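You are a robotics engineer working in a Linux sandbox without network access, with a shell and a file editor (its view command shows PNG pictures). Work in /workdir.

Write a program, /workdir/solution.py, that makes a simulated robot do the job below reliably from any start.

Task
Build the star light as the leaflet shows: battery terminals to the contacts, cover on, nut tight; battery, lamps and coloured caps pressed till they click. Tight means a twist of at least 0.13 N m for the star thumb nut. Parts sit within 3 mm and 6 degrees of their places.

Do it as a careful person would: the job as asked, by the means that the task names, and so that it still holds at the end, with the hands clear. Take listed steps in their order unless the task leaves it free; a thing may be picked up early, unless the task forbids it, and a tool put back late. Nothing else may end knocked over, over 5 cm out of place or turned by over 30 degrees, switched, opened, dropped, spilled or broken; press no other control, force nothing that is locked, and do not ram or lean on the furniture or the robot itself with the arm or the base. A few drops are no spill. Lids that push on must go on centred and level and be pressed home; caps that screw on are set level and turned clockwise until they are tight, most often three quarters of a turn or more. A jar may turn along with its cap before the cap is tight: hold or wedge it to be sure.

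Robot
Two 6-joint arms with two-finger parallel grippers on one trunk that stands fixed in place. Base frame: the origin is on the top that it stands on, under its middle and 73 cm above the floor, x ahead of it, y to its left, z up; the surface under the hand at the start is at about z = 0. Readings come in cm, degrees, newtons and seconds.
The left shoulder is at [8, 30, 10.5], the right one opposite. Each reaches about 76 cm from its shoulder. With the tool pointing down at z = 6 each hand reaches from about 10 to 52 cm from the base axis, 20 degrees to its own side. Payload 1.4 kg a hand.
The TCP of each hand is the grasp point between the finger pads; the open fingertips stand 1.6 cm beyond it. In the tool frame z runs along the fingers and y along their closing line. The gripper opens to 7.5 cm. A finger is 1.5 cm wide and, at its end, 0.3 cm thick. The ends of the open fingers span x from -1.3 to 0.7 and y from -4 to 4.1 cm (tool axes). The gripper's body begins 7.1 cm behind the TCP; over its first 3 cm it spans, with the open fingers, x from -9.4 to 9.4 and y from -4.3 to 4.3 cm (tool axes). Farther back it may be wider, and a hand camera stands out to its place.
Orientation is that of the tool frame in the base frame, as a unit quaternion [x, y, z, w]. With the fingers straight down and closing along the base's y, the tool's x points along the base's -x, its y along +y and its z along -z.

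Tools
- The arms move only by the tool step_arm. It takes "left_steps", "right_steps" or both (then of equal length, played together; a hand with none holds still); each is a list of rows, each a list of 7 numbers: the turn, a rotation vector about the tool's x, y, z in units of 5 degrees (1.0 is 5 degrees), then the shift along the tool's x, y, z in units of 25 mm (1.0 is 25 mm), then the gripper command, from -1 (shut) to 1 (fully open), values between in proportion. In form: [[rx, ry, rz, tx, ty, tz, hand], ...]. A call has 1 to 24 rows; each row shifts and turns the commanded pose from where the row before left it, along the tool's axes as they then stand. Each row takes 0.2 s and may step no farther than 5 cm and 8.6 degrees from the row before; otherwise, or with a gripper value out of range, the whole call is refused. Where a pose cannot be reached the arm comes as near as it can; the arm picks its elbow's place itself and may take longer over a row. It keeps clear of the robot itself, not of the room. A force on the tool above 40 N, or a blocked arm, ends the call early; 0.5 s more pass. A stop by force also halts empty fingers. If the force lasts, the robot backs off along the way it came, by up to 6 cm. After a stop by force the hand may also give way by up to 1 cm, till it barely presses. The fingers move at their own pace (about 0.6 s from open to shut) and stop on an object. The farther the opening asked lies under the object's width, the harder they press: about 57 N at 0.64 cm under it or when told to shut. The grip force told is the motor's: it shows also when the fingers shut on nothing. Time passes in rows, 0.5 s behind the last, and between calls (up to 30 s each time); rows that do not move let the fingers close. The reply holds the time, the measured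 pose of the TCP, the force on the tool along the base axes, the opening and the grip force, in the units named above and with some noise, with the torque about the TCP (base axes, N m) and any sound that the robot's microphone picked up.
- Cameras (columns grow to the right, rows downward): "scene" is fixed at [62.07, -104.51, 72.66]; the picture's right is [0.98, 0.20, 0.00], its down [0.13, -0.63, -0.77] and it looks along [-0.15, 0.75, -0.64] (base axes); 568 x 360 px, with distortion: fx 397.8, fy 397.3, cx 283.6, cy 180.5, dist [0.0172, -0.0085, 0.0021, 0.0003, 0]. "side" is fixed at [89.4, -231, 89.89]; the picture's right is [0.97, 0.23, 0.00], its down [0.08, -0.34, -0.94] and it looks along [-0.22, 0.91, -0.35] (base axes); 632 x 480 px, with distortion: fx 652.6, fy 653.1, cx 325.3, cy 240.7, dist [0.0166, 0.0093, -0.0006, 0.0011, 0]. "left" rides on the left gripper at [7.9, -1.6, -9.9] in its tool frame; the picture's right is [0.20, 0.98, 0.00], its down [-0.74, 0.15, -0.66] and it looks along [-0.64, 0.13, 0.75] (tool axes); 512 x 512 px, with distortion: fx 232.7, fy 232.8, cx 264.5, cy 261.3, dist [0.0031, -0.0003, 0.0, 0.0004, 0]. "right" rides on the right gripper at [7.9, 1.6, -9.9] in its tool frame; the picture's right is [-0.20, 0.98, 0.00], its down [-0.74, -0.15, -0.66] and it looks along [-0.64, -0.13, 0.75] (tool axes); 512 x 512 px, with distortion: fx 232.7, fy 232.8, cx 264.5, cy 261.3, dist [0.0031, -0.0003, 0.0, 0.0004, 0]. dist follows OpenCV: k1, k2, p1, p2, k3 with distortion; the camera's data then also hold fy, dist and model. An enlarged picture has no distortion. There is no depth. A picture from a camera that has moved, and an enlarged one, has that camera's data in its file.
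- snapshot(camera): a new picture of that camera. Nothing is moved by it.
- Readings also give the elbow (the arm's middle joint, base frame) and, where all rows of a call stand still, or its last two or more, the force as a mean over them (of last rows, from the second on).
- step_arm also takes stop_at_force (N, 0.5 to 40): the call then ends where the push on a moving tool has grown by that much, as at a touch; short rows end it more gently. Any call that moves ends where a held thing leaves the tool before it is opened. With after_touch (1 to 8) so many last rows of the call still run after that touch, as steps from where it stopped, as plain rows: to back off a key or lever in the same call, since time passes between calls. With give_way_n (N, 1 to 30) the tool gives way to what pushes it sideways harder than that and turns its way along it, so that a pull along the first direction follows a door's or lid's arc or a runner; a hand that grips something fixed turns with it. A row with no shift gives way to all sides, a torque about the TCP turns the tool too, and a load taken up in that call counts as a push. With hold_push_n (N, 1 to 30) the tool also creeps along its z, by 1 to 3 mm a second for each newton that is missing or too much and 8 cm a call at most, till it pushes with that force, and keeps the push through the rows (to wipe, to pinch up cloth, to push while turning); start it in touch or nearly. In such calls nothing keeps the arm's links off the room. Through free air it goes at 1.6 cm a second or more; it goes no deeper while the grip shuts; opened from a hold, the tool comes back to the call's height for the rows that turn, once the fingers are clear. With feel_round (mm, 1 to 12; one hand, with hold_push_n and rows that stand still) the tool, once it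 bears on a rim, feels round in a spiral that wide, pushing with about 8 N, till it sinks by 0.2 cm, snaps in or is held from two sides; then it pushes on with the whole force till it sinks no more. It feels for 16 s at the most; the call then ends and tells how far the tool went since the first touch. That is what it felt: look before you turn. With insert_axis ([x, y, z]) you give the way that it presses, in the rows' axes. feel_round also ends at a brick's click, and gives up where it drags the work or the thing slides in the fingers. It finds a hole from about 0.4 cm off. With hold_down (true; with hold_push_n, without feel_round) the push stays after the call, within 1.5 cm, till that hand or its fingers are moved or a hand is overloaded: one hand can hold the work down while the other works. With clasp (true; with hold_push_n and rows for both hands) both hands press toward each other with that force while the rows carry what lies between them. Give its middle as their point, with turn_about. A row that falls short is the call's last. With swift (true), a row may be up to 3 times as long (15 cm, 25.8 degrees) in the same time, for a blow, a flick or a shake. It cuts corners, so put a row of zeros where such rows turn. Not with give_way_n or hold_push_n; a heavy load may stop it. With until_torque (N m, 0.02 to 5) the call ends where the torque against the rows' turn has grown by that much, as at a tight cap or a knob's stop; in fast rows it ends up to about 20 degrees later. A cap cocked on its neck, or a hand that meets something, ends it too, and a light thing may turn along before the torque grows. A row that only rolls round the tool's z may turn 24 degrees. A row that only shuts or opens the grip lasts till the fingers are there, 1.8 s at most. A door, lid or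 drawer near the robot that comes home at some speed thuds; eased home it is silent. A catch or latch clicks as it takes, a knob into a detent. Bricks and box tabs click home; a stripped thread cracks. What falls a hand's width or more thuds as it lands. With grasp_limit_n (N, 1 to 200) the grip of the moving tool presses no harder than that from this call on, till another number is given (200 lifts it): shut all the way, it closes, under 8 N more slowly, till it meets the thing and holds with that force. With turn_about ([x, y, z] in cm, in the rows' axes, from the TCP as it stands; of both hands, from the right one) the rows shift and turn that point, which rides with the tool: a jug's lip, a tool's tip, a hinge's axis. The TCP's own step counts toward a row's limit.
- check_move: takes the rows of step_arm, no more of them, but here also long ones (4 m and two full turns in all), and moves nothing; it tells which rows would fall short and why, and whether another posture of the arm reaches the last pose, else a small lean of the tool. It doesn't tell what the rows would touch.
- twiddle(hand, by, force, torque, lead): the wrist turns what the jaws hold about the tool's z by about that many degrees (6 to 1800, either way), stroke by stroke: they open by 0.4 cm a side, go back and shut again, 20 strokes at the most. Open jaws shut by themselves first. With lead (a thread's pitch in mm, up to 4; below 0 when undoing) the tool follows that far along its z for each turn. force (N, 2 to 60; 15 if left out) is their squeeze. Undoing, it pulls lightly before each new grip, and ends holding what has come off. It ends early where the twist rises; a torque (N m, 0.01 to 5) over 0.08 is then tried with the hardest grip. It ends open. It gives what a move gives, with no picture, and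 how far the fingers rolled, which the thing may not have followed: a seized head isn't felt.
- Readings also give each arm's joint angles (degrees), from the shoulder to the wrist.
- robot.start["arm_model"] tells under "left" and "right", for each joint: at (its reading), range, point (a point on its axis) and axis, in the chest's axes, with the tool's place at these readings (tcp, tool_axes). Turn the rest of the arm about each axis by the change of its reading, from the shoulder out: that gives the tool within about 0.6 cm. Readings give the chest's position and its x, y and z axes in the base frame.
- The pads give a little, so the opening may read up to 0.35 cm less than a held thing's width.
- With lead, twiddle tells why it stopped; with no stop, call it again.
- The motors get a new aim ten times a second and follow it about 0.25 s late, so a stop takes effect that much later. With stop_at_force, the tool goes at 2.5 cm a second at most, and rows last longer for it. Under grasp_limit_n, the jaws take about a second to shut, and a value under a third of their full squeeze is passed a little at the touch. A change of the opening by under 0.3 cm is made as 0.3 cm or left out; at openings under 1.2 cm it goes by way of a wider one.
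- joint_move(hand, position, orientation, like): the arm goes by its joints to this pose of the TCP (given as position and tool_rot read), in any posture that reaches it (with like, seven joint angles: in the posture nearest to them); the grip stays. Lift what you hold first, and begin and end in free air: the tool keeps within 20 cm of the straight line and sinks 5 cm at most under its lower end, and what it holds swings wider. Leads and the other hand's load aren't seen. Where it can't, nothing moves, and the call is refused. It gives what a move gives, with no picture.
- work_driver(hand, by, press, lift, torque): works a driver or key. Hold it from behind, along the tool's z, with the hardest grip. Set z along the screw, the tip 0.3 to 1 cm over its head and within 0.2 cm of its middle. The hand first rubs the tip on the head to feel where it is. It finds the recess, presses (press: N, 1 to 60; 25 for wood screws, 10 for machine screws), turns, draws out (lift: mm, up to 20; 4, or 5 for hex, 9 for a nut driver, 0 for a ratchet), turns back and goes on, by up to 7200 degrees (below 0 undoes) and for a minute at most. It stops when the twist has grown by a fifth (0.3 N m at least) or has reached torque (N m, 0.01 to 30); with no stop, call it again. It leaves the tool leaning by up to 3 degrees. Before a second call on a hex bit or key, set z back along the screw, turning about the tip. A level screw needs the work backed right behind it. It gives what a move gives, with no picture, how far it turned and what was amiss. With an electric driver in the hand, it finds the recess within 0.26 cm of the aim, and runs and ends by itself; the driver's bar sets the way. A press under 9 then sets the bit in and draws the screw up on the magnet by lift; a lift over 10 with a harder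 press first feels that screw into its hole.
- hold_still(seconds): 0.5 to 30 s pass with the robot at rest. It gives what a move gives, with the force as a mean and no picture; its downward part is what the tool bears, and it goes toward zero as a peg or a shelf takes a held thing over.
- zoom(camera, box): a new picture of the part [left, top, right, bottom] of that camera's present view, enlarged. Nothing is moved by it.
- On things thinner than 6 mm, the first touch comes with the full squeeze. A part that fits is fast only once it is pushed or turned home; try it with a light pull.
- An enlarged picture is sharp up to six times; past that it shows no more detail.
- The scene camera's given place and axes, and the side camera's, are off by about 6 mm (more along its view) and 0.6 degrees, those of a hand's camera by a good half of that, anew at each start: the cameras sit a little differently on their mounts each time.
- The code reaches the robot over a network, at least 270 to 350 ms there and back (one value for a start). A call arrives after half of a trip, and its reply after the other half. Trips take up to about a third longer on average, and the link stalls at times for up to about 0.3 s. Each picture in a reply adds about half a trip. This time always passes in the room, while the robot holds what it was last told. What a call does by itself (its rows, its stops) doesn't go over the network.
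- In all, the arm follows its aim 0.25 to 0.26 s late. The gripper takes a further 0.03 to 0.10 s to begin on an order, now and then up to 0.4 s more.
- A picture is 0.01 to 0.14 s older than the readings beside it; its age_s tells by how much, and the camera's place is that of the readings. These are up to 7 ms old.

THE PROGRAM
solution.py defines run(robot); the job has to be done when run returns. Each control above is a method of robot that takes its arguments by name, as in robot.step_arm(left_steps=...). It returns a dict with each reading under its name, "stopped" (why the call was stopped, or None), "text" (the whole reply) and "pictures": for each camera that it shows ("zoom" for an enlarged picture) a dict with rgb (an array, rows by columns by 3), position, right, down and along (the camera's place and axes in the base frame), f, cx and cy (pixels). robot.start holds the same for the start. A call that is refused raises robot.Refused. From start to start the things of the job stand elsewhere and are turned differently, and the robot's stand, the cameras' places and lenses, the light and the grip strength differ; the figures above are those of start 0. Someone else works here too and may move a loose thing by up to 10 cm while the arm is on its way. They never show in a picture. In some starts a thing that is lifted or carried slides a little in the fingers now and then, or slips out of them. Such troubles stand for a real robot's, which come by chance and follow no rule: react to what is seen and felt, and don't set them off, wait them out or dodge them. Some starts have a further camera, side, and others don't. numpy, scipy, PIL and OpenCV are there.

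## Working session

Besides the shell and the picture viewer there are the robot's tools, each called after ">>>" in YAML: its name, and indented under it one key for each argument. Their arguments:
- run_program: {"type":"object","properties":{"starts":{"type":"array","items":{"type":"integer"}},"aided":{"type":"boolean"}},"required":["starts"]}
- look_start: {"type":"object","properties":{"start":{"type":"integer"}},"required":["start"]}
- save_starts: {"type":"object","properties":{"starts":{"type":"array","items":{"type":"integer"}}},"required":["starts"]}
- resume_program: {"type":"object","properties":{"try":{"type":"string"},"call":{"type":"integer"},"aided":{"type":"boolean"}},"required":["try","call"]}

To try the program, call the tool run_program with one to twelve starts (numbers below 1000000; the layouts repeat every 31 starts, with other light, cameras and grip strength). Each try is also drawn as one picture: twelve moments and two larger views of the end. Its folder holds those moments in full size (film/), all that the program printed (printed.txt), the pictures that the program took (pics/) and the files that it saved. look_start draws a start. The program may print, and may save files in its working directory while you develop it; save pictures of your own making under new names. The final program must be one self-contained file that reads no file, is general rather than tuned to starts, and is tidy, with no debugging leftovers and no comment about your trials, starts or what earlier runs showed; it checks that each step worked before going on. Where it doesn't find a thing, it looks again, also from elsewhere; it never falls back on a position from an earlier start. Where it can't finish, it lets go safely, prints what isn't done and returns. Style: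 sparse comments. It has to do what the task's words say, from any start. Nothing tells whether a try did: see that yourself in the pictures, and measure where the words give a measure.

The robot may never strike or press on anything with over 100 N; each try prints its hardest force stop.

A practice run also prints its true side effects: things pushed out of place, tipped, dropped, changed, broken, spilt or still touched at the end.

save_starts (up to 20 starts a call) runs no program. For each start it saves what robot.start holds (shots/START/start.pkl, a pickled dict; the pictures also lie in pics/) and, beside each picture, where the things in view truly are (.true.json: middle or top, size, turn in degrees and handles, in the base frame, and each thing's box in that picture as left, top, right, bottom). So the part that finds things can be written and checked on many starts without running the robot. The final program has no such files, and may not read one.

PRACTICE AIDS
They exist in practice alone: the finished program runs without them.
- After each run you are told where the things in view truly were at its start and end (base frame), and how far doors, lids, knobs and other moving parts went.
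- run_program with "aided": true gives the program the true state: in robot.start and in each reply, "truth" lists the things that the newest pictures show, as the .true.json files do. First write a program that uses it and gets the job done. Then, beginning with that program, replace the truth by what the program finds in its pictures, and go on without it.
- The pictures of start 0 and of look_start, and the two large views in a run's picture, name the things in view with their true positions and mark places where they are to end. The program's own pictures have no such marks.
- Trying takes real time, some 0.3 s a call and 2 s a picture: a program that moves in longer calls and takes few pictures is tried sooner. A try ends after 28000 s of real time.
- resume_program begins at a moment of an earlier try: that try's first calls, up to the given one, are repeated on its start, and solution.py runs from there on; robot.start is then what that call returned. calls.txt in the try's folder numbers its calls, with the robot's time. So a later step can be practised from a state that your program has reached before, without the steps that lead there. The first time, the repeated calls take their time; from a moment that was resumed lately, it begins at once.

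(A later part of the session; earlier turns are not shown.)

```bash
cd /workdir && wc -l src/* && cat build.py && cat dev/wrap_full.py && cat src/a_geometry.py src/b_models.py
```

```text
   145 src/a_geometry.py
   142 src/b_models.py
   282 src/c_vision.py
    87 src/d_space.py
   227 src/e_arm.py
   215 src/f_parts.py
   124 src/g_bench.py
    60 src/h_plan.py
   104 src/i_find.py
   242 src/j_handle.py
   254 src/k_fit.py
   117 src/l_job.py
  1999 total
import glob,sys,re
src="\n\n".join(open(f).read().rstrip()+"\n" for f in sorted(glob.glob('/workdir/src/*.py')))
open('/workdir/dev/core.py','w').write(src.replace('DEG = np.pi / 180','from lib2 import log, dump, checkpoint\nDEG = np.pi / 180'))
clean="".join(l for l in src.splitlines(True) if '#DBG' not in l)
open('/workdir/dev/clean.py','w').write(clean)
if 'sol' in sys.argv: open('/workdir/solution.py','w').write(clean)
import sys; sys.path.insert(0,'/workdir/dev')
from exp import *
import core
def run(robot):
    core.run(Rec(robot))
"""Builds the star light: battery, cover, nut, lamps, caps. Units: cm, degrees, newtons."""
import os

for _name in ("OMP_NUM_THREADS", "OPENBLAS_NUM_THREADS"):
    os.environ.setdefault(_name, "1")

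import copy
import itertools
from collections import namedtuple
from functools import cached_property

import cv2
import numpy as np
from scipy.ndimage import gaussian_filter1d
from scipy.optimize import least_squares
from scipy.spatial import ConvexHull
from scipy.spatial.transform import Rotation

DEG = np.pi / 180
X, Y, Z = np.eye(3)


# ---------------------------------------------------------------- geometry

def rot(axis, angle):
    vec = np.asarray(axis, float) * np.asarray(angle, float)[..., None] * DEG
    size, K = np.linalg.norm(vec, axis=-1)[..., None, None], np.cross(np.eye(3), vec[..., None, :])
    return np.eye(3) + np.sinc(size / np.pi) * K + 0.5 * np.sinc(size / (2 * np.pi)) ** 2 * (K @ K)


def pose(R=np.eye(3), p=(0, 0, 0)):
    R, p = np.asarray(R, float), np.asarray(p, float)
    T = np.zeros(np.broadcast_shapes(R.shape[:-2], p.shape[:-1]) + (4, 4))
    T[..., :3, :3], T[..., :3, 3], T[..., 3, 3] = R, p, 1
    return T


def shift(x=0.0, y=0.0, z=0.0):
    return pose(p=(x, y, z))


def inv(T):
    R = np.swapaxes(T[..., :3, :3], -1, -2)
    return pose(R, -(R @ T[..., :3, 3:])[..., 0])


def apply(T, points):
    points = np.asarray(points, float)
    if points.ndim == 1:
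        return T[..., :3, :3] @ points + T[..., :3, 3]
    return points @ np.swapaxes(T[..., :3, :3], -1, -2) + T[..., None, :3, 3]


def twist(x):
    return pose(rot(x[3:6], 1.0), x[:3])


def untwist(T):
    turn = Rotation.from_matrix(T[..., :3, :3].reshape(-1, 3, 3)).as_rotvec() / DEG
    return np.concatenate([T[..., :3, 3], turn.reshape(T.shape[:-2] + (3,))], -1)


def unit(v):
    v = np.asarray(v, float)
    return v / np.maximum(np.linalg.norm(v, axis=-1, keepdims=True), 1e-9)


def norm(v):
    return np.linalg.norm(v, axis=-1)


def angle_between(a, b):
    return np.arccos(np.clip((unit(a) * unit(b)).sum(-1), -1, 1)) / DEG


def heading(v):
    return np.arctan2(v[..., 1], v[..., 0]) / DEG


def swing(a, b):
    """The shortest rotation that takes direction a to direction b."""
    return rot(unit(np.cross(a, b)), angle_between(a, b))


def blend(A, B, t):
    turn = untwist(inv(A) @ B)[3:]
    t = np.asarray(t, float)
    return pose(A[:3, :3] @ rot(turn, t), A[:3, 3] + t[..., None] * (B[:3, 3] - A[:3, 3]))


def grid(*axes):
    return np.array(list(itertools.product(*axes)), float).T


# -------------------------------------------------------------- kinematics

UPPER, FORE, BEND, WRIST = 26.4, 25.224, 13.76, 7.4
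TOOL = np.array([4.4, 0, 16.63])
LOW = np.array([-140, -85, 31, -86, 18, -115.0])
HIGH = np.array([165, 112, 170, 86, 162, 115.0])


def forward(base, q):
    """Tool pose, and the places of elbow, wrist pitch joint, wrist motor and wrist centre."""
    q = np.moveaxis(np.asarray(q, float), -1, 0)
    A = rot(Z, q[0])
    elbow = base + 2 * A[..., 0] + UPPER * (A @ rot(Y, q[1]))[..., 2]
    pitch = elbow + FORE * (A @ rot(Y, q[1] + q[2] - BEND))[..., 2]
    B = A @ rot(Y, q[1] + q[2] + q[3])
    centre = pitch + WRIST * B[..., 2]
    R = B @ rot(X, q[4] - 90) @ rot(Z, q[5])
    return pose(R, centre + R @ TOOL), np.stack([elbow, pitch, centre - 5.5 * B[..., 0], centre], -2)


def inverse(base, T, stretch=False):
    """Joint angles of a tool pose; out of reach they are NaN, or with `stretch` the nearest."""
    R = T[..., :3, :3]
    w = T[..., :3, 3] - R @ TOOL - base
    yaw = heading(w)
    M = rot(Z, -yaw) @ R
    pitch = np.arctan2(M[..., 0, 2], M[..., 2, 2]) / DEG % 360
    M = rot(Y, -pitch) @ M
    side = np.arctan2(-M[..., 1, 2], M[..., 2, 2]) / DEG
    roll = heading((rot(X, -side) @ M)[..., 0])
    r = np.hypot(w[..., 0], w[..., 1]) - 2 - WRIST * np.sin(pitch * DEG)
    h = w[..., 2] - WRIST * np.cos(pitch * DEG)
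    c = (r * r + h * h - UPPER ** 2 - FORE ** 2) / (2 * UPPER * FORE)
    bend = np.arccos(np.clip(c, -1, 1) if stretch else np.where(np.abs(c) <= 1, c, np.nan))
    shoulder = (np.arctan2(r, h) - np.arctan2(FORE * np.sin(bend), UPPER + FORE * np.cos(bend))) / DEG
    elbow = bend / DEG + BEND
    return np.stack([yaw, shoulder, elbow, pitch - shoulder - elbow, side + 90, roll], -1)


def leeway(q):
    return np.nan_to_num(np.minimum(q - LOW, HIGH - q).min(-1), nan=-99.0)


def bent(q, flex):
    """True joint angles from the motors': an offset each, and a sag with the hand's lever about the joint."""
    upper, fore, pitch, side = (a * DEG for a in (q[..., 1], q[..., 1] + q[..., 2] - BEND, q[..., 1:4].sum(-1),
                                                  q[..., 4] - 90))
    hand = (WRIST + 4 * np.cos(side)) * np.sin(pitch)
    elbow = FORE * np.sin(fore) + hand
    levers = 0 * hand, UPPER * np.sin(upper) + elbow - 35, elbow - 28, hand, 4 * np.sin(side) * np.cos(pitch), 0 * hand
    return q + flex[0] + flex[1] * np.stack(levers, -1)
# ------------------------------------------------------------------ models

# Colours as they look once the mat is balanced to MAT.
MAT, WOOD, GOLD, WHITE = (115, 125, 128), (215, 190, 135), (185, 155, 65), (220, 220, 205)
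GREY, BLACK, METAL = (135, 137, 137), (50, 50, 50), (141, 143, 145)
COLLAR, CREAM, BRASS = (215, 219, 217), (218, 217, 185), (186, 154, 68)
TEAL, NAVY, BAND = (77, 172, 172), (45, 105, 148), (210, 180, 65)
CAP_COLOURS = {"red": (209, 67, 58), "green": (86, 169, 89), "yellow": (224, 197, 67),
               "blue": (69, 123, 193), "pink": (208, 129, 159)}

# The kit's frame lies under the star's middle, x towards the stud, y away from the label.
BOARD_TOP, FLOOR, WALL_TOP, SOCKET_TOP, STUD_TOP = 0.9, 2.5, 3.15, 3.71, 5.7
STUD_X, SOCKET_RING = 2.8, 8.84
# The leaflet's view from above: direction of each colour's socket.
SOCKETS = {"red": 90, "green": 18, "yellow": -54, "blue": -126, "pink": 162}


class Solid:
    """A convex piece of one colour; traced pieces give edges to fit on."""

    def __init__(self, points, colour, traced=True):
        self.points, self.colour, self.traced = np.array(points, float), colour, traced
        hull = ConvexHull(self.points)
        self.planes = np.unique(hull.equations.round(6), axis=0)
        edges = np.array([(*np.delete(corners, k), i, j)
                          for i, corners in enumerate(hull.simplices) for k, j in enumerate(hull.neighbors[i])
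                          if j > i and hull.equations[i, :3] @ hull.equations[j, :3] < 0.9999])
        self.ends, self.sides = edges[:, :2], hull.equations[edges[:, 2:]]
        self.middle = self.points.mean(0)
        self.radius = norm(self.points - self.middle).max()


class Body:
    def __init__(self, solids, T=np.eye(4)):
        self.solids, self.T = solids, T

    @property
    def p(self):
        return self.T[:3, 3]

    @cached_property
    def points(self):
        return np.vstack([s.points for s in self.solids])

    def at(self, T):
        return Body(self.solids, T)


def box(x0, x1, y0, y1, z0, z1):
    return grid((x0, x1), (y0, y1), (z0, z1)).T


def lathe(profile, at=(0, 0), sides=24):
    a = np.arange(sides) * 2 * np.pi / sides
    return np.vstack([np.c_[at[0] + r * np.cos(a), at[1] + r * np.sin(a), np.full(sides, z)] for r, z in profile])


def polar(radius, angle):
    return radius * np.array([np.cos(angle * DEG), np.sin(angle * DEG)])


def star_solids():
    rim = [polar(7.93 if k % 2 else 15.85, 90 + 36 * k) for k in range(10)]
    solids = []
    for k, a in enumerate(rim):
        b = rim[k - 1]
        n = 0.145 * unit((b - a)[::-1] * (1, -1))
        solids.append(Solid([(*(e + s * n), z) for e in (a, b) for s in (1, -1) for z in (0.97, WALL_TOP)], GOLD))
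        if k % 2 == 0:
            kite = (a, b, rim[k + 1], (0, 0))
            solids.append(Solid([(*e, z) for e in kite for z in (BOARD_TOP, FLOOR)], WHITE, False))
    for angle in SOCKETS.values():
        ring = [(1.55, FLOOR), (1.55, SOCKET_TOP - 0.17), (1.38, SOCKET_TOP)]
        solids.append(Solid(lathe(ring, polar(SOCKET_RING, angle)), GREY))
    for piece in ((-3.7, 1.82, 1.365, 1.61), (-3.7, 1.82, -1.61, -1.365), (1.58, 1.82, -1.61, 1.61)):
        solids.append(Solid(box(*piece, FLOOR, 2.87), BLACK))
    return solids + [
        Solid(box(-3.7, -3.4, -1.78, 1.78, FLOOR, 3.85), None, False),
        Solid(box(-1.4, 1.4, -7.32, -5.83, FLOOR, FLOOR + 0.15), BLACK),
        Solid(lathe([(0.245, FLOOR), (0.245, STUD_TOP - 0.2), (0.15, STUD_TOP)], (STUD_X, 0), 12), (165, 165, 165))]


def board_solids():
    return [Solid(box(-33.5, 33.5, -14.7, 16.85, 0.8, BOARD_TOP), MAT),
            Solid(box(-33.75, 33.75, -14.9, 17.05, 0, 0.8), (170, 130, 80), False),
            Solid(box(-33.4, -10.64, 10.86, 13.5, BOARD_TOP, 2.1), WOOD),
            Solid(box(-100, 61, -41, 39, -2, 0), WOOD, False)]


def lamp_solids():
    """Round parts have their axis along z, a lamp or cap with its dome upwards."""
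    return [Solid(lathe([(0.375, -1.49), (0.495, -1.39), (0.495, -0.5)]), METAL),
            Solid(lathe([(0.785, -0.5), (0.785, 0.56)]), COLLAR),
            Solid(lathe([(0.655, 0.56), (0.655, 0.82), (0.58, 1.1), (0.42, 1.33), (0.15, 1.46)]), CREAM)]


def cap_solids(colour):
    return [Solid(lathe([(1.915, -2.24), (1.915, 1.07), (1.61, 1.75), (0.8, 2.28)]), colour),
            Solid(lathe([(1.62, -2.26), (1.62, -2.23)]), np.multiply(colour, 0.4))]


def nut_solids():
    return [Solid(lathe([(1.178, -0.7), (1.178, 0.7)]), BRASS),
            Solid(lathe([(0.277, -0.71), (0.277, 0.71)], sides=12), (55, 40, 15))]


def battery_solids():
    """The terminals point along -x."""
    block = np.vstack([box(0.11 * x - 2.0, 2.39 - 0.11 * x, 0.11 * y - 1.3, 1.3 - 0.11 * y, 0.11 * z - 0.86,
                           0.86 - 0.11 * z) for x, y, z in 1 - np.eye(3)])
    band = np.minimum(block[block[:, 2] > 0] * 1.004, (-1.05, 2, 2))
    studs = [Solid(lathe([(r, -2.39), (r, -2)], (0, y), 12)[:, ::-1], METAL) for r, y in ((0.4, 0.64), (0.3, -0.645))]
    return [Solid(block, NAVY), Solid(band, BAND)] + studs


def cover_solids():
    return [Solid(box(-4, 4, -2, 2, -1.15, 1.15), TEAL),
            Solid(lathe([(0.355, 1.14), (0.355, 1.16)], (STUD_X, 0), 12), (20, 45, 45))]


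def finger_points(side, gap):
    """Corners of a finger's blade and of its root, in the tool's frame."""
    blade = [(0.45, 0, 1.6), (-0.55, 0, 1.6), (0.45, 0.3, 1.6), (-0.55, 0.3, 1.6), (0.55, 0.2, -3.4),
             (-5.0, 0.2, -3.4), (0.55, 1.9, -3.4), (-5.0, 1.9, -3.4)]
    root = blade[4:] + [(x, y, z) for x in (0.55, -9.5) for y in (0.4, 3.1) for z in (-5.1, -6.9)]
    return [(np.array(piece) + (0, gap / 2, 0)) * (1, side, 1) for piece in (blade, root)]


def fingertip_solids(gap):
    end, waist, root = (box(x, 0.47, *y, z, z) + (0, gap / 2, 0) for x, y, z in (
        (-0.55, (0.07, 0.27), 1.58), (-2.4, (0.1, 0.76), -0.6), (-5, (0.2, 1.8), -3.4)))
    return [Solid(np.vstack([waist, piece]) * (1, side, 1), BLACK, piece is end)
            for piece in (end, root) for side in (1, -1)]


def hand_solids(gap):
    pieces = finger_points(1, gap) + finger_points(-1, gap) + [box(-9.5, 0.7, -4.5, 4.5, -14, -6.2)]
    return [Solid(piece, BLACK, False) for piece in pieces]


STAR, BOARD = Body(star_solids()), Body(board_solids())
KIT = Body(STAR.solids + BOARD.solids)
```

```bash
cd /workdir && cat src/c_vision.py src/d_space.py
```

```text
# ------------------------------------------------------------------ vision

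OPPONENT = np.array([[0.2, 0.2, 0.2], [0.8, -0.8, 0], [0.5, 0.5, -1]], np.float32)
UNKNOWN = (140, 135, 125)


def camera_pose(picture):
    axes = np.c_[picture["right"], picture["down"], picture["along"]]
    return pose(Rotation.from_matrix(axes).as_matrix(), picture["position"])


class View:
    """An undistorted picture with its camera's pose and the hand that is in its way."""

    def __init__(self, picture, gain=1.0):
        self.T, self.f, self.hand = camera_pose(picture), float(picture["f"]), []
        self.centre = np.array([picture["cx"], picture["cy"]], float) - 0.5
        self.rgb = (picture["rgb"][..., :3] * gain).astype(np.float32)
        if picture.get("dist") is not None:
            ideal = np.array([[self.f, 0, self.centre[0]], [0, self.f, self.centre[1]], [0, 0, 1]])
            real = ideal * [[1, 1, 1], [1, picture.get("fy", self.f) / self.f, 1], [1, 1, 1]]
            self.rgb = cv2.undistort(self.rgb, real, np.array(picture["dist"], float), None, ideal)
        self.size = np.array(self.rgb.shape[1::-1])

    @cached_property
    def features(self):
        return self.rgb @ OPPONENT.T

    def move(self, T):
        self.T, self.hand = T @ self.T, [body.at(T @ body.T) for body in self.hand]

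    def crop(self, point, span, scale):
        """The part round a point, `span` cm wide, at no more than `scale` pixels a cm."""
        shrink, view = min(1.0, scale / abs(self.scale(point))), copy.copy(self)
        half = span * abs(self.scale(point)) / 2
        low, high = (np.clip(self.project(point) + s * half, 0, self.size).astype(int) for s in (-1, 1))
        if (high - low).min() < 12:
            return None
        vars(view).pop("features", None)
        view.rgb = cv2.resize(self.rgb[low[1]:high[1], low[0]:high[0]], None, fx=shrink, fy=shrink,
                              interpolation=cv2.INTER_AREA)
        view.f, view.centre = self.f * shrink, (self.centre - low + 0.5) * shrink - 0.5
        view.size = np.array(view.rgb.shape[1::-1])
        return view

    def onto(self, pixels, height):
        """Where the rays through some pixels meet a level plane."""
        rays = self.rays(np.atleast_2d(pixels))
        return self.T[:3, 3] + rays * ((height - self.T[2, 3]) / np.minimum(rays[:, 2], -1e-3))[:, None]

    def project(self, points):
        local = apply(inv(self.T), points)
        return local[..., :2] / np.maximum(local[..., 2:], 1e-3) * self.f + self.centre

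    def rays(self, pixels):
        return np.c_[(pixels - self.centre) / self.f, np.ones(len(pixels))] @ self.T[:3, :3].T

    def inside(self, pixels, border=3):
        return ((pixels > border) & (pixels < self.size - 1 - border)).all(-1)

    def colours(self, pixels):
        return self.rgb[tuple(np.rint(pixels[:, ::-1]).astype(int).T)]

    def scale(self, point):
        return self.f / apply(inv(self.T), point)[2]

    def steepness(self, point):
        return unit(self.T[:3, 3] - point)[2]


def tone(rgb):
    """Colour coordinates in which shading counts for little: hue and saturation as a vector, and brightness."""
    rgb = np.asarray(rgb, np.float32) + 4
    total = rgb.sum(-1, keepdims=True)
    return np.concatenate([rgb[..., ::2] / total - 1 / 3, 0.06 * np.log(total)], -1)


def misfit(tones, colour, palest=0.45, deepest=1.6):
    """How far some tones lie from a colour that gloss may pale and shade may deepen."""
    own = tone(colour)
    hue = own[..., :2]
    depth = np.clip((tones[..., :2] * hue).sum(-1) / ((hue * hue).sum(-1) + 1e-6), palest, deepest)
    return np.hypot(norm(tones[..., :2] - depth[..., None] * hue), tones[..., 2] - own[..., 2])


def cast(bodies, origin, rays):
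    """For each ray the first solid met (100 * body + solid, or -1), its colour and the depth."""
    depth, owner = np.full(len(rays), np.inf), np.full(len(rays), -1)
    colour = np.tile(np.array(UNKNOWN, float), (len(rays), 1))
    square = (rays * rays).sum(1)
    for b, body in enumerate(bodies):
        o, d = apply(inv(body.T), origin), rays @ body.T[:3, :3]
        for k, solid in enumerate(body.solids):
            m = solid.middle - o
            near = np.nonzero(m @ m - (d @ m) ** 2 / square < solid.radius ** 2)[0]
            if not len(near):
                continue
            slope = d[near] @ solid.planes[:, :3].T
            t = -(solid.planes[:, :3] @ o + solid.planes[:, 3]) / np.where(np.abs(slope) < 1e-9, 1e-9, slope)
            enter, leave = np.where(slope < 0, t, -np.inf).max(1), np.where(slope >= 0, t, np.inf).min(1)
            hit = (enter < leave) & (enter > 0) & (enter < depth[near])
            at = near[hit]
            depth[at], owner[at] = enter[hit], 100 * b + k
            colour[at] = np.nan if solid.colour is None else solid.colour
    return owner, colour, depth


def outline(body, view, others, step):
    """Visible silhouette points of a body: places, picture normals, expected contrast, origin."""
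    eye, ahead = apply(inv(body.T), view.T[:3, 3]), view.T[:3, 2] @ body.T[:3, :3]
    rows = [np.zeros((0, 9))]
    for k, solid in enumerate(body.solids):
        facing = solid.sides @ np.r_[eye, 1]
        ends = solid.ends[(facing[:, 0] * facing[:, 1] < 0) & ((solid.points - eye) @ ahead > 1)[solid.ends].any(1)]
        if not solid.traced or not len(ends):
            continue
        a, b = apply(body.T, solid.points)[ends.T]
        near, far = ((e - view.T[:3, 3]) @ view.T[:3, 2] for e in (a, b))
        length = np.minimum(norm(b - a) * view.f / np.maximum((near + far) / 2, 10), 2500)
        total = np.r_[0, np.cumsum(length)]
        along = np.arange(step / 2, total[-1], step)
        e = np.searchsorted(total, along) - 1
        t = ((along - total[e]) / length[e])[:, None]
        places = a[e] + t * (b - a)[e]
        out = np.cross(places - view.T[:3, 3], (b - a)[e])
        out *= np.sign((out * (places - apply(body.T, solid.middle))).sum(1))[:, None]
        rows.append(np.c_[places, unit((out @ view.T[:3, :3])[:, :2]), np.full(len(e), k), ends[e], t])
    rows = np.vstack(rows)
    rows = rows[view.inside(view.project(rows[:, :3]))]
    pixels, normals, n = view.project(rows[:, :3]), rows[:, 3:5], len(rows)
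    rays = view.rays(np.vstack([pixels - 1.2 * normals, pixels + 1.2 * normals]))
    owner, colour, depth = cast([body] + others + view.hand, view.T[:3, 3], rays)
    contrast = (colour[n:] - colour[:n]) @ OPPONENT.T
    seen = (owner[:n] == rows[:, 5]) & (np.nan_to_num(norm(contrast)) > 10)
    seen &= (owner[n:] < 100) | (depth[n:] > depth[:n] - 1)
    return rows[seen, :3], normals[seen], contrast[seen], rows[seen, 5:]


def edge_response(view, pixels, normals, contrast, reach, blur):
    """How well the picture shows the expected contrast at each offset along each normal."""
    offsets = np.arange(-reach - 3, reach + 4)[None, :, None]
    strip = 0
    for aside in (-1.2, 0, 1.2):
        at = ((pixels + aside * normals[:, ::-1] * (1, -1))[:, None] + offsets * normals[:, None]).astype(np.float32)
        strip = strip + cv2.remap(view.features, at[..., 0], at[..., 1], cv2.INTER_LINEAR,
                                  borderMode=cv2.BORDER_REPLICATE)
    slope = gaussian_filter1d(strip, blur, axis=1, order=1)[:, 3:-3] * blur
    agreed = np.maximum((slope * unit(contrast)[:, None]).sum(2), 0)
    return agreed ** 3 / (norm(slope) + 1) ** 2 / np.clip(norm(contrast), 20, 60)[:, None]


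def nearest_edges(response, reach):
    offsets, rows = np.arange(-reach, reach + 1), np.arange(len(response))
    peak = np.zeros(response.shape, bool)
    peak[:, 1:-1] = (response[:, 1:-1] >= response[:, :-2]) & (response[:, 1:-1] > response[:, 2:])
    merit = peak * np.minimum(response, 0.9) * np.exp(-1.1 * (offsets / reach) ** 2)
    j = np.clip(merit.argmax(1), 1, 2 * reach - 1)
    a, b, c = response[rows, j - 1], response[rows, j], response[rows, j + 1]
    found = offsets[j] + np.clip(0.5 * (a - c) / np.minimum(a - 2 * b + c, -1e-6), -0.5, 0.5)
    return found, np.where(peak[rows, j] & (b > 0.12), np.minimum(b / 0.45, 1), 0)


def edge_jacobian(view, places, normals, frame):
    local = apply(inv(view.T), places)
    pull = np.c_[normals, -(normals * local[:, :2]).sum(1) / local[:, 2]] * view.f / local[:, 2:]
    pull = pull @ view.T[:3, :3].T @ frame[:3, :3]
    return np.c_[pull, np.cross(apply(inv(frame), places), pull) * DEG]


class Fit:
    """Moves a body until its outline lies on the pictures' edges.

    sigma is the prior spread of the move in `frame`; slack that of each camera's own error.
    Reaches of 10 px and more are searched at random, shorter ones solved by least squares.
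    """

    def __init__(self, body, views, others, sigma, frame=None, reaches=(24, 12, 6, 4, 3), slack=0.0, step=5):
        frame = pose(p=body.p) if frame is None else frame
        self.T, self.support, self.count, self.information = body.T, 0.0, 0, np.zeros((6, 6))
        spread = np.r_[sigma, np.repeat([max(slack * abs(v.scale(body.p)), 1e-3) for v in views], 2)]
        x, rng = np.zeros(len(spread)), np.random.default_rng(0)
        for reach in reaches:
            rows, responses = [], []
            for k, view in enumerate(views):
                places, normals, contrast, _ = outline(body.at(self.T), view, others, step)
                if not len(places):
                    continue
                own = slice(6 + 2 * k, 8 + 2 * k)
                J = np.zeros((len(places), len(x)))
                J[:, :6], J[:, own] = edge_jacobian(view, places, normals, frame @ shift(*x[:3])), normals
                rows.append(J)
                responses.append(edge_response(view, view.project(places) + x[own], normals, contrast, reach,
                                               1 + reach / 24))
            if sum(map(len, rows)) < 8:
                self.support = 0.0
                return
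            J, response = np.vstack(rows), np.vstack(responses)
            if reach >= 10:
                x = x + self.search(J, response, reach, x, spread, rng)
            else:
                x = x + self.solve(J, response, reach, x, spread)
            self.T = frame @ twist(x) @ inv(frame) @ body.T
        self.move = x[:6]

    @staticmethod
    def search(J, response, reach, x, spread, rng):
        cover = np.linalg.inv(np.diag(spread ** -2.0) + J.T @ J / len(J) * (2.5 / reach) ** 2)
        mean, rows = np.zeros(len(x)), np.arange(len(J))
        for blur in np.array([1 / 6, 1 / 9, 1 / 14, 1 / 20]) * reach:
            merit = gaussian_filter1d(np.minimum(response, 0.6), max(blur, 0.8), axis=1) * max(blur, 1)
            merit[:, [0, -1]] = merit.mean()
            trials = mean + rng.standard_normal((700, len(x))) @ np.linalg.cholesky(cover).T
            score = merit[rows, np.clip(np.rint(trials @ J.T).astype(int) + reach, 0, 2 * reach)].mean(1)
            best = trials[np.argsort(0.004 * (((x + trials) / spread) ** 2).sum(1) - score)[:30]]
            mean, cover = best[:8].mean(0), np.cov(best.T) + 0.05 * cover
        return mean

    def solve(self, J, response, reach, x, spread):
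        found, strength = nearest_edges(response, reach)
        move, noise = np.zeros(len(x)), 1.5 * max(1.0, len(J) / 150) ** 0.5
        for _ in range(5):
            weight = strength / (1 + ((found - J @ move) / max(1.2, reach / 3)) ** 2) ** 2
            H = J.T @ (J * weight[:, None]) / noise ** 2
            move = np.linalg.solve(H + np.diag(spread ** -2.0), J.T @ (weight * found) / noise ** 2 - x / spread ** 2)
        self.support, self.count, self.information = weight.mean(), len(J), H[:6, :6]
        return move


def likeness(body, view, others):
    """The share of a body that is in sight, and how well the colours on and round it bear it out."""
    corners = view.project(apply(body.T, body.points))
    low, high = corners.min(0), corners.max(0)
    pixels = low + grid(*[np.linspace(-0.2, 1.2, 30)] * 2).T * (high - low)
    rays, eye = view.rays(pixels), view.T[:3, 3]
    own, colour, depth = cast([body], eye, rays)
    _, behind, other_depth = cast(others + view.hand, eye, rays)
    shown = view.inside(pixels, 1) & ~np.isnan(behind[:, 0])
    on, off = shown & (own >= 0) & (depth < other_depth), shown & (own < 0)
    if on.sum() < 15:
        return 0.0, 0.0
    seen = np.zeros((len(pixels), 3))
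    seen[shown] = tone(view.colours(pixels[shown]))
    as_ground = misfit(seen, np.nan_to_num(behind), 0.8, 1.25)
    as_body, as_main = misfit(seen, colour), misfit(seen, np.median(colour[on], axis=0), 0.7)
    agree = np.where(as_body < as_ground, np.exp(-(as_body / 0.08) ** 2), 0)[on].sum()
    spill = ((as_main < 0.6 * as_ground) & (as_main < 0.05))[off].sum()
    expected, found = ((c - c.mean(0)) @ OPPONENT.T * (1, 1, 1.5) for c in (colour[on], view.colours(pixels[on])))
    pattern = ((expected * found).mean() + 3) / ((expected ** 2).mean() + 3)
    return on.sum() / (own >= 0).sum(), agree / (on.sum() + spill) * np.clip(0.3 + 1.4 * pattern, 0.3, 1)


def mat_colours(view):
    pixels = grid(*(range(8, n - 8, 8) for n in view.size)).T
    colour = cast([KIT] + view.hand, view.T[:3, 3], view.rays(pixels))[1]
    on_mat = (colour == MAT).all(1)
    return view.colours(pixels[on_mat])


def find_kit(view):
    """The kit's pose in the base frame and the fit's support, from one picture of the whole table."""
    xs, ys, around = np.arange(-50.0, 130), np.arange(-90.0, 90), np.arange(-42.0, 43)
    pixels = view.project(np.c_[grid(xs, ys).T, np.full(len(xs) * len(ys), 2.0)]).astype(np.float32)
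    pixels = pixels.reshape(len(xs), len(ys), 2)
    weights = np.float32([2, 0.5, 0.5])
    top = cv2.remap(cv2.GaussianBlur(view.features * weights, (0, 0), 1), pixels[..., 0], pixels[..., 1],
                    cv2.INTER_LINEAR, borderMode=cv2.BORDER_REPLICATE)
    plan = np.c_[grid(around, around).T, np.full(len(around) ** 2, -1000.0)]
    drawing = np.nan_to_num(cast([KIT], 1002 * Z, plan)[1], nan=60).astype(np.float32) @ OPPONENT.T * weights
    mask = ((np.abs(plan[:, 0]) < 37) & (np.abs(plan[:, 1]) < 19)).astype(np.float32)
    shape, middle, guesses = (len(around),) * 2, len(around) // 2, []
    for yaw in range(0, 360, 4):
        turn = cv2.getRotationMatrix2D((middle, middle), yaw, 1)
        match = cv2.matchTemplate(top, cv2.warpAffine(drawing.reshape(shape + (3,)), turn, shape),
                                  cv2.TM_CCOEFF_NORMED, mask=cv2.warpAffine(mask.reshape(shape), turn, shape))
        match = np.where(np.abs(match) < 1, match, 0)
        i, j = np.unravel_index(match.argmax(), match.shape)
        guesses.append((match[i, j], pose(rot(Z, yaw), (xs[i + middle], ys[j + middle], 0))))
    guesses.sort(key=lambda guess: -guess[0])
    fits = [Fit(KIT.at(T), [view], [], [2, 2, 0.3, 0.3, 0.3, 4], reaches=(12, 6, 4, 3), step=3)
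            for _, T in guesses[:10]]
    best = max(fits, key=lambda fit: fit.support)
    return best.T, best.support
# -------------------------------------------------------------- free space

CELL, CORNER, CELLS = 0.2, np.array([-70.0, -70.0]), np.array([700, 600])
# Room kept free behind the board for the leaflet and the things that stand beside it.
KEEP_OUT = Body([Solid(np.vstack([box(-5, 45, 19.5, 50, 0, 0.1), box(-5, 45, 29.5, 50, 32, 32.1)]), None, False),
                 Solid(box(-34, -17, 25, 50, 0, 14.5), None, False),
                 Solid(box(-17, -4, 25.5, 50, 0, 9.5), None, False)])
# The robot's mast and the arms' feet, in the base frame.
STAND = Body([Solid(lathe([(4.7, 0), (4.7, 3.6)]), GREY, False),
              Solid(np.vstack([lathe([(3.3, 0), (3.3, 9)]), lathe([(2.5, 45)], (-10, 0))]), BLACK, False)]
             + [Solid(piece + (6, y, 0), BLACK, False) for y in (30, -30)
                for piece in (box(-4, 4, -10.2, 10.2, 0, 1), lathe([(5, 0), (5, 16)]))])


def stamp(heights, body):
    back = inv(body.T)
    for solid in body.solids:
        corners = (apply(body.T, solid.points)[:, :2] - CORNER) / CELL
        low, high = (np.clip(c, 0, CELLS).astype(int) for c in (corners.min(0), corners.max(0) + 2))
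        xs, ys = ((np.arange(low[k], high[k]) * CELL + CORNER[k]).astype(np.float32) for k in (0, 1))
        top, bottom = (np.full((len(xs), len(ys)), v, np.float32) for v in (np.inf, -np.inf))
        for a, b, c, d in (solid.planes @ back).astype(np.float32):
            level = -(a * xs[:, None] + b * ys + d) / (c if abs(c) > 1e-4 else 1e-4)
            top, bottom = (top, np.maximum(bottom, level)) if c < -1e-4 else (np.minimum(top, level), bottom)
        patch = heights[low[0]:high[0], low[1]:high[1]]
        patch[:] = np.where(top >= bottom, np.maximum(patch, top), patch)
    return heights


def lookup(heights, points):
    cells = np.rint((np.nan_to_num(points[..., :2]) - CORNER) / CELL).astype(int)
    return heights[np.clip(cells[..., 0], 0, CELLS[0] - 1), np.clip(cells[..., 1], 0, CELLS[1] - 1)]


def skin(points, spacing):
    """Points spread over the convex hull of some corners, the corners among them."""
    corners = np.asarray(points, float)
    cloud = [corners]
    for a, b, c in corners[ConvexHull(corners).simplices]:
        n = int(max(norm(b - a), norm(c - a), norm(c - b)) / spacing * 2) + 1
        u, v = grid(range(n + 1), range(n + 1)) / n
        cloud.append((a + u[:, None] * (b - a) + v[:, None] * (c - a))[u + v <= 1.001])
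    cloud = np.vstack(cloud)
    first = np.unique(np.rint(cloud / spacing), axis=0, return_index=True)[1]
    return np.vstack([corners, cloud[first[first >= len(corners)]]])


BLADE, ROOT = (skin(piece, spacing) for piece, spacing in zip(finger_points(1, 0), (0.45, 1.4)))
HOUSING = np.vstack([skin(piece, 1.8) for piece in (
    box(-9.5, 0.7, -4.4, 4.4, -9, -6.9), lathe([(3.4, -18), (3.4, -9)], (-4.4, 0), 8),
    apply(pose(rot(Z, 11.5) @ rot(Y, -41), (7.9, 1.6, -9.9)), box(-1.1, 1.1, -1.1, 1.1, -2.1, 0.1)),
    [*box(7, 8, 1, 2, -11, -10), *box(-2, -1, 0.5, 1.5, -16, -14)])])


def on_fingers(T, points, gap):
    """Some points of each finger, for tool poses and openings."""
    half = (np.asarray(gap) / 2)[..., None, None] * T[..., None, :3, 1]
    return np.concatenate([apply(T, points) + half, apply(T, points * (1, -1, 1)) - half], -2)


class Space:
    """A height map of all that stands on the table; the hand has to stay above it."""

    def __init__(self, ground, bodies):
        self.heights, self.layers = ground.copy(), {}
        for body in bodies:
            stamp(self.heights, body)

    def room(self, points, margin):
        """The least height of each set of points over what lies within the margin of them."""
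        size = 2 * int(round(margin / CELL)) + 1
        if size not in self.layers:
            shape = cv2.MORPH_ELLIPSE if size < 20 else cv2.MORPH_RECT
            self.layers[size] = cv2.dilate(self.heights, cv2.getStructuringElement(shape, (size, size)))
        return (points[..., 2] - lookup(self.layers[size], points)).min(-1, initial=np.inf)

    def hand_rooms(self, T, width, opening, margin):
        """The room under the gripper's body and under its fingers, as they close from `opening` over a width."""
        body = np.minimum(self.room(apply(T, HOUSING), margin + 0.8),
                          self.room(on_fingers(T, ROOT, width + opening / 2), margin + 0.6 + opening / 4))
        gaps = {0, opening}
        return body - 0.2, np.min([self.room(on_fingers(T, BLADE, width + gap), margin) for gap in gaps], 0)

    def link_room(self, joints):
        share = np.linspace(0, 1, 6)[:, None]
        forearm = joints[..., :1, :] * (1 - share) + joints[..., 1:2, :] * share
        return self.room(np.concatenate([forearm, joints[..., 2:, :]], -2), 4.4) - 4.5
```

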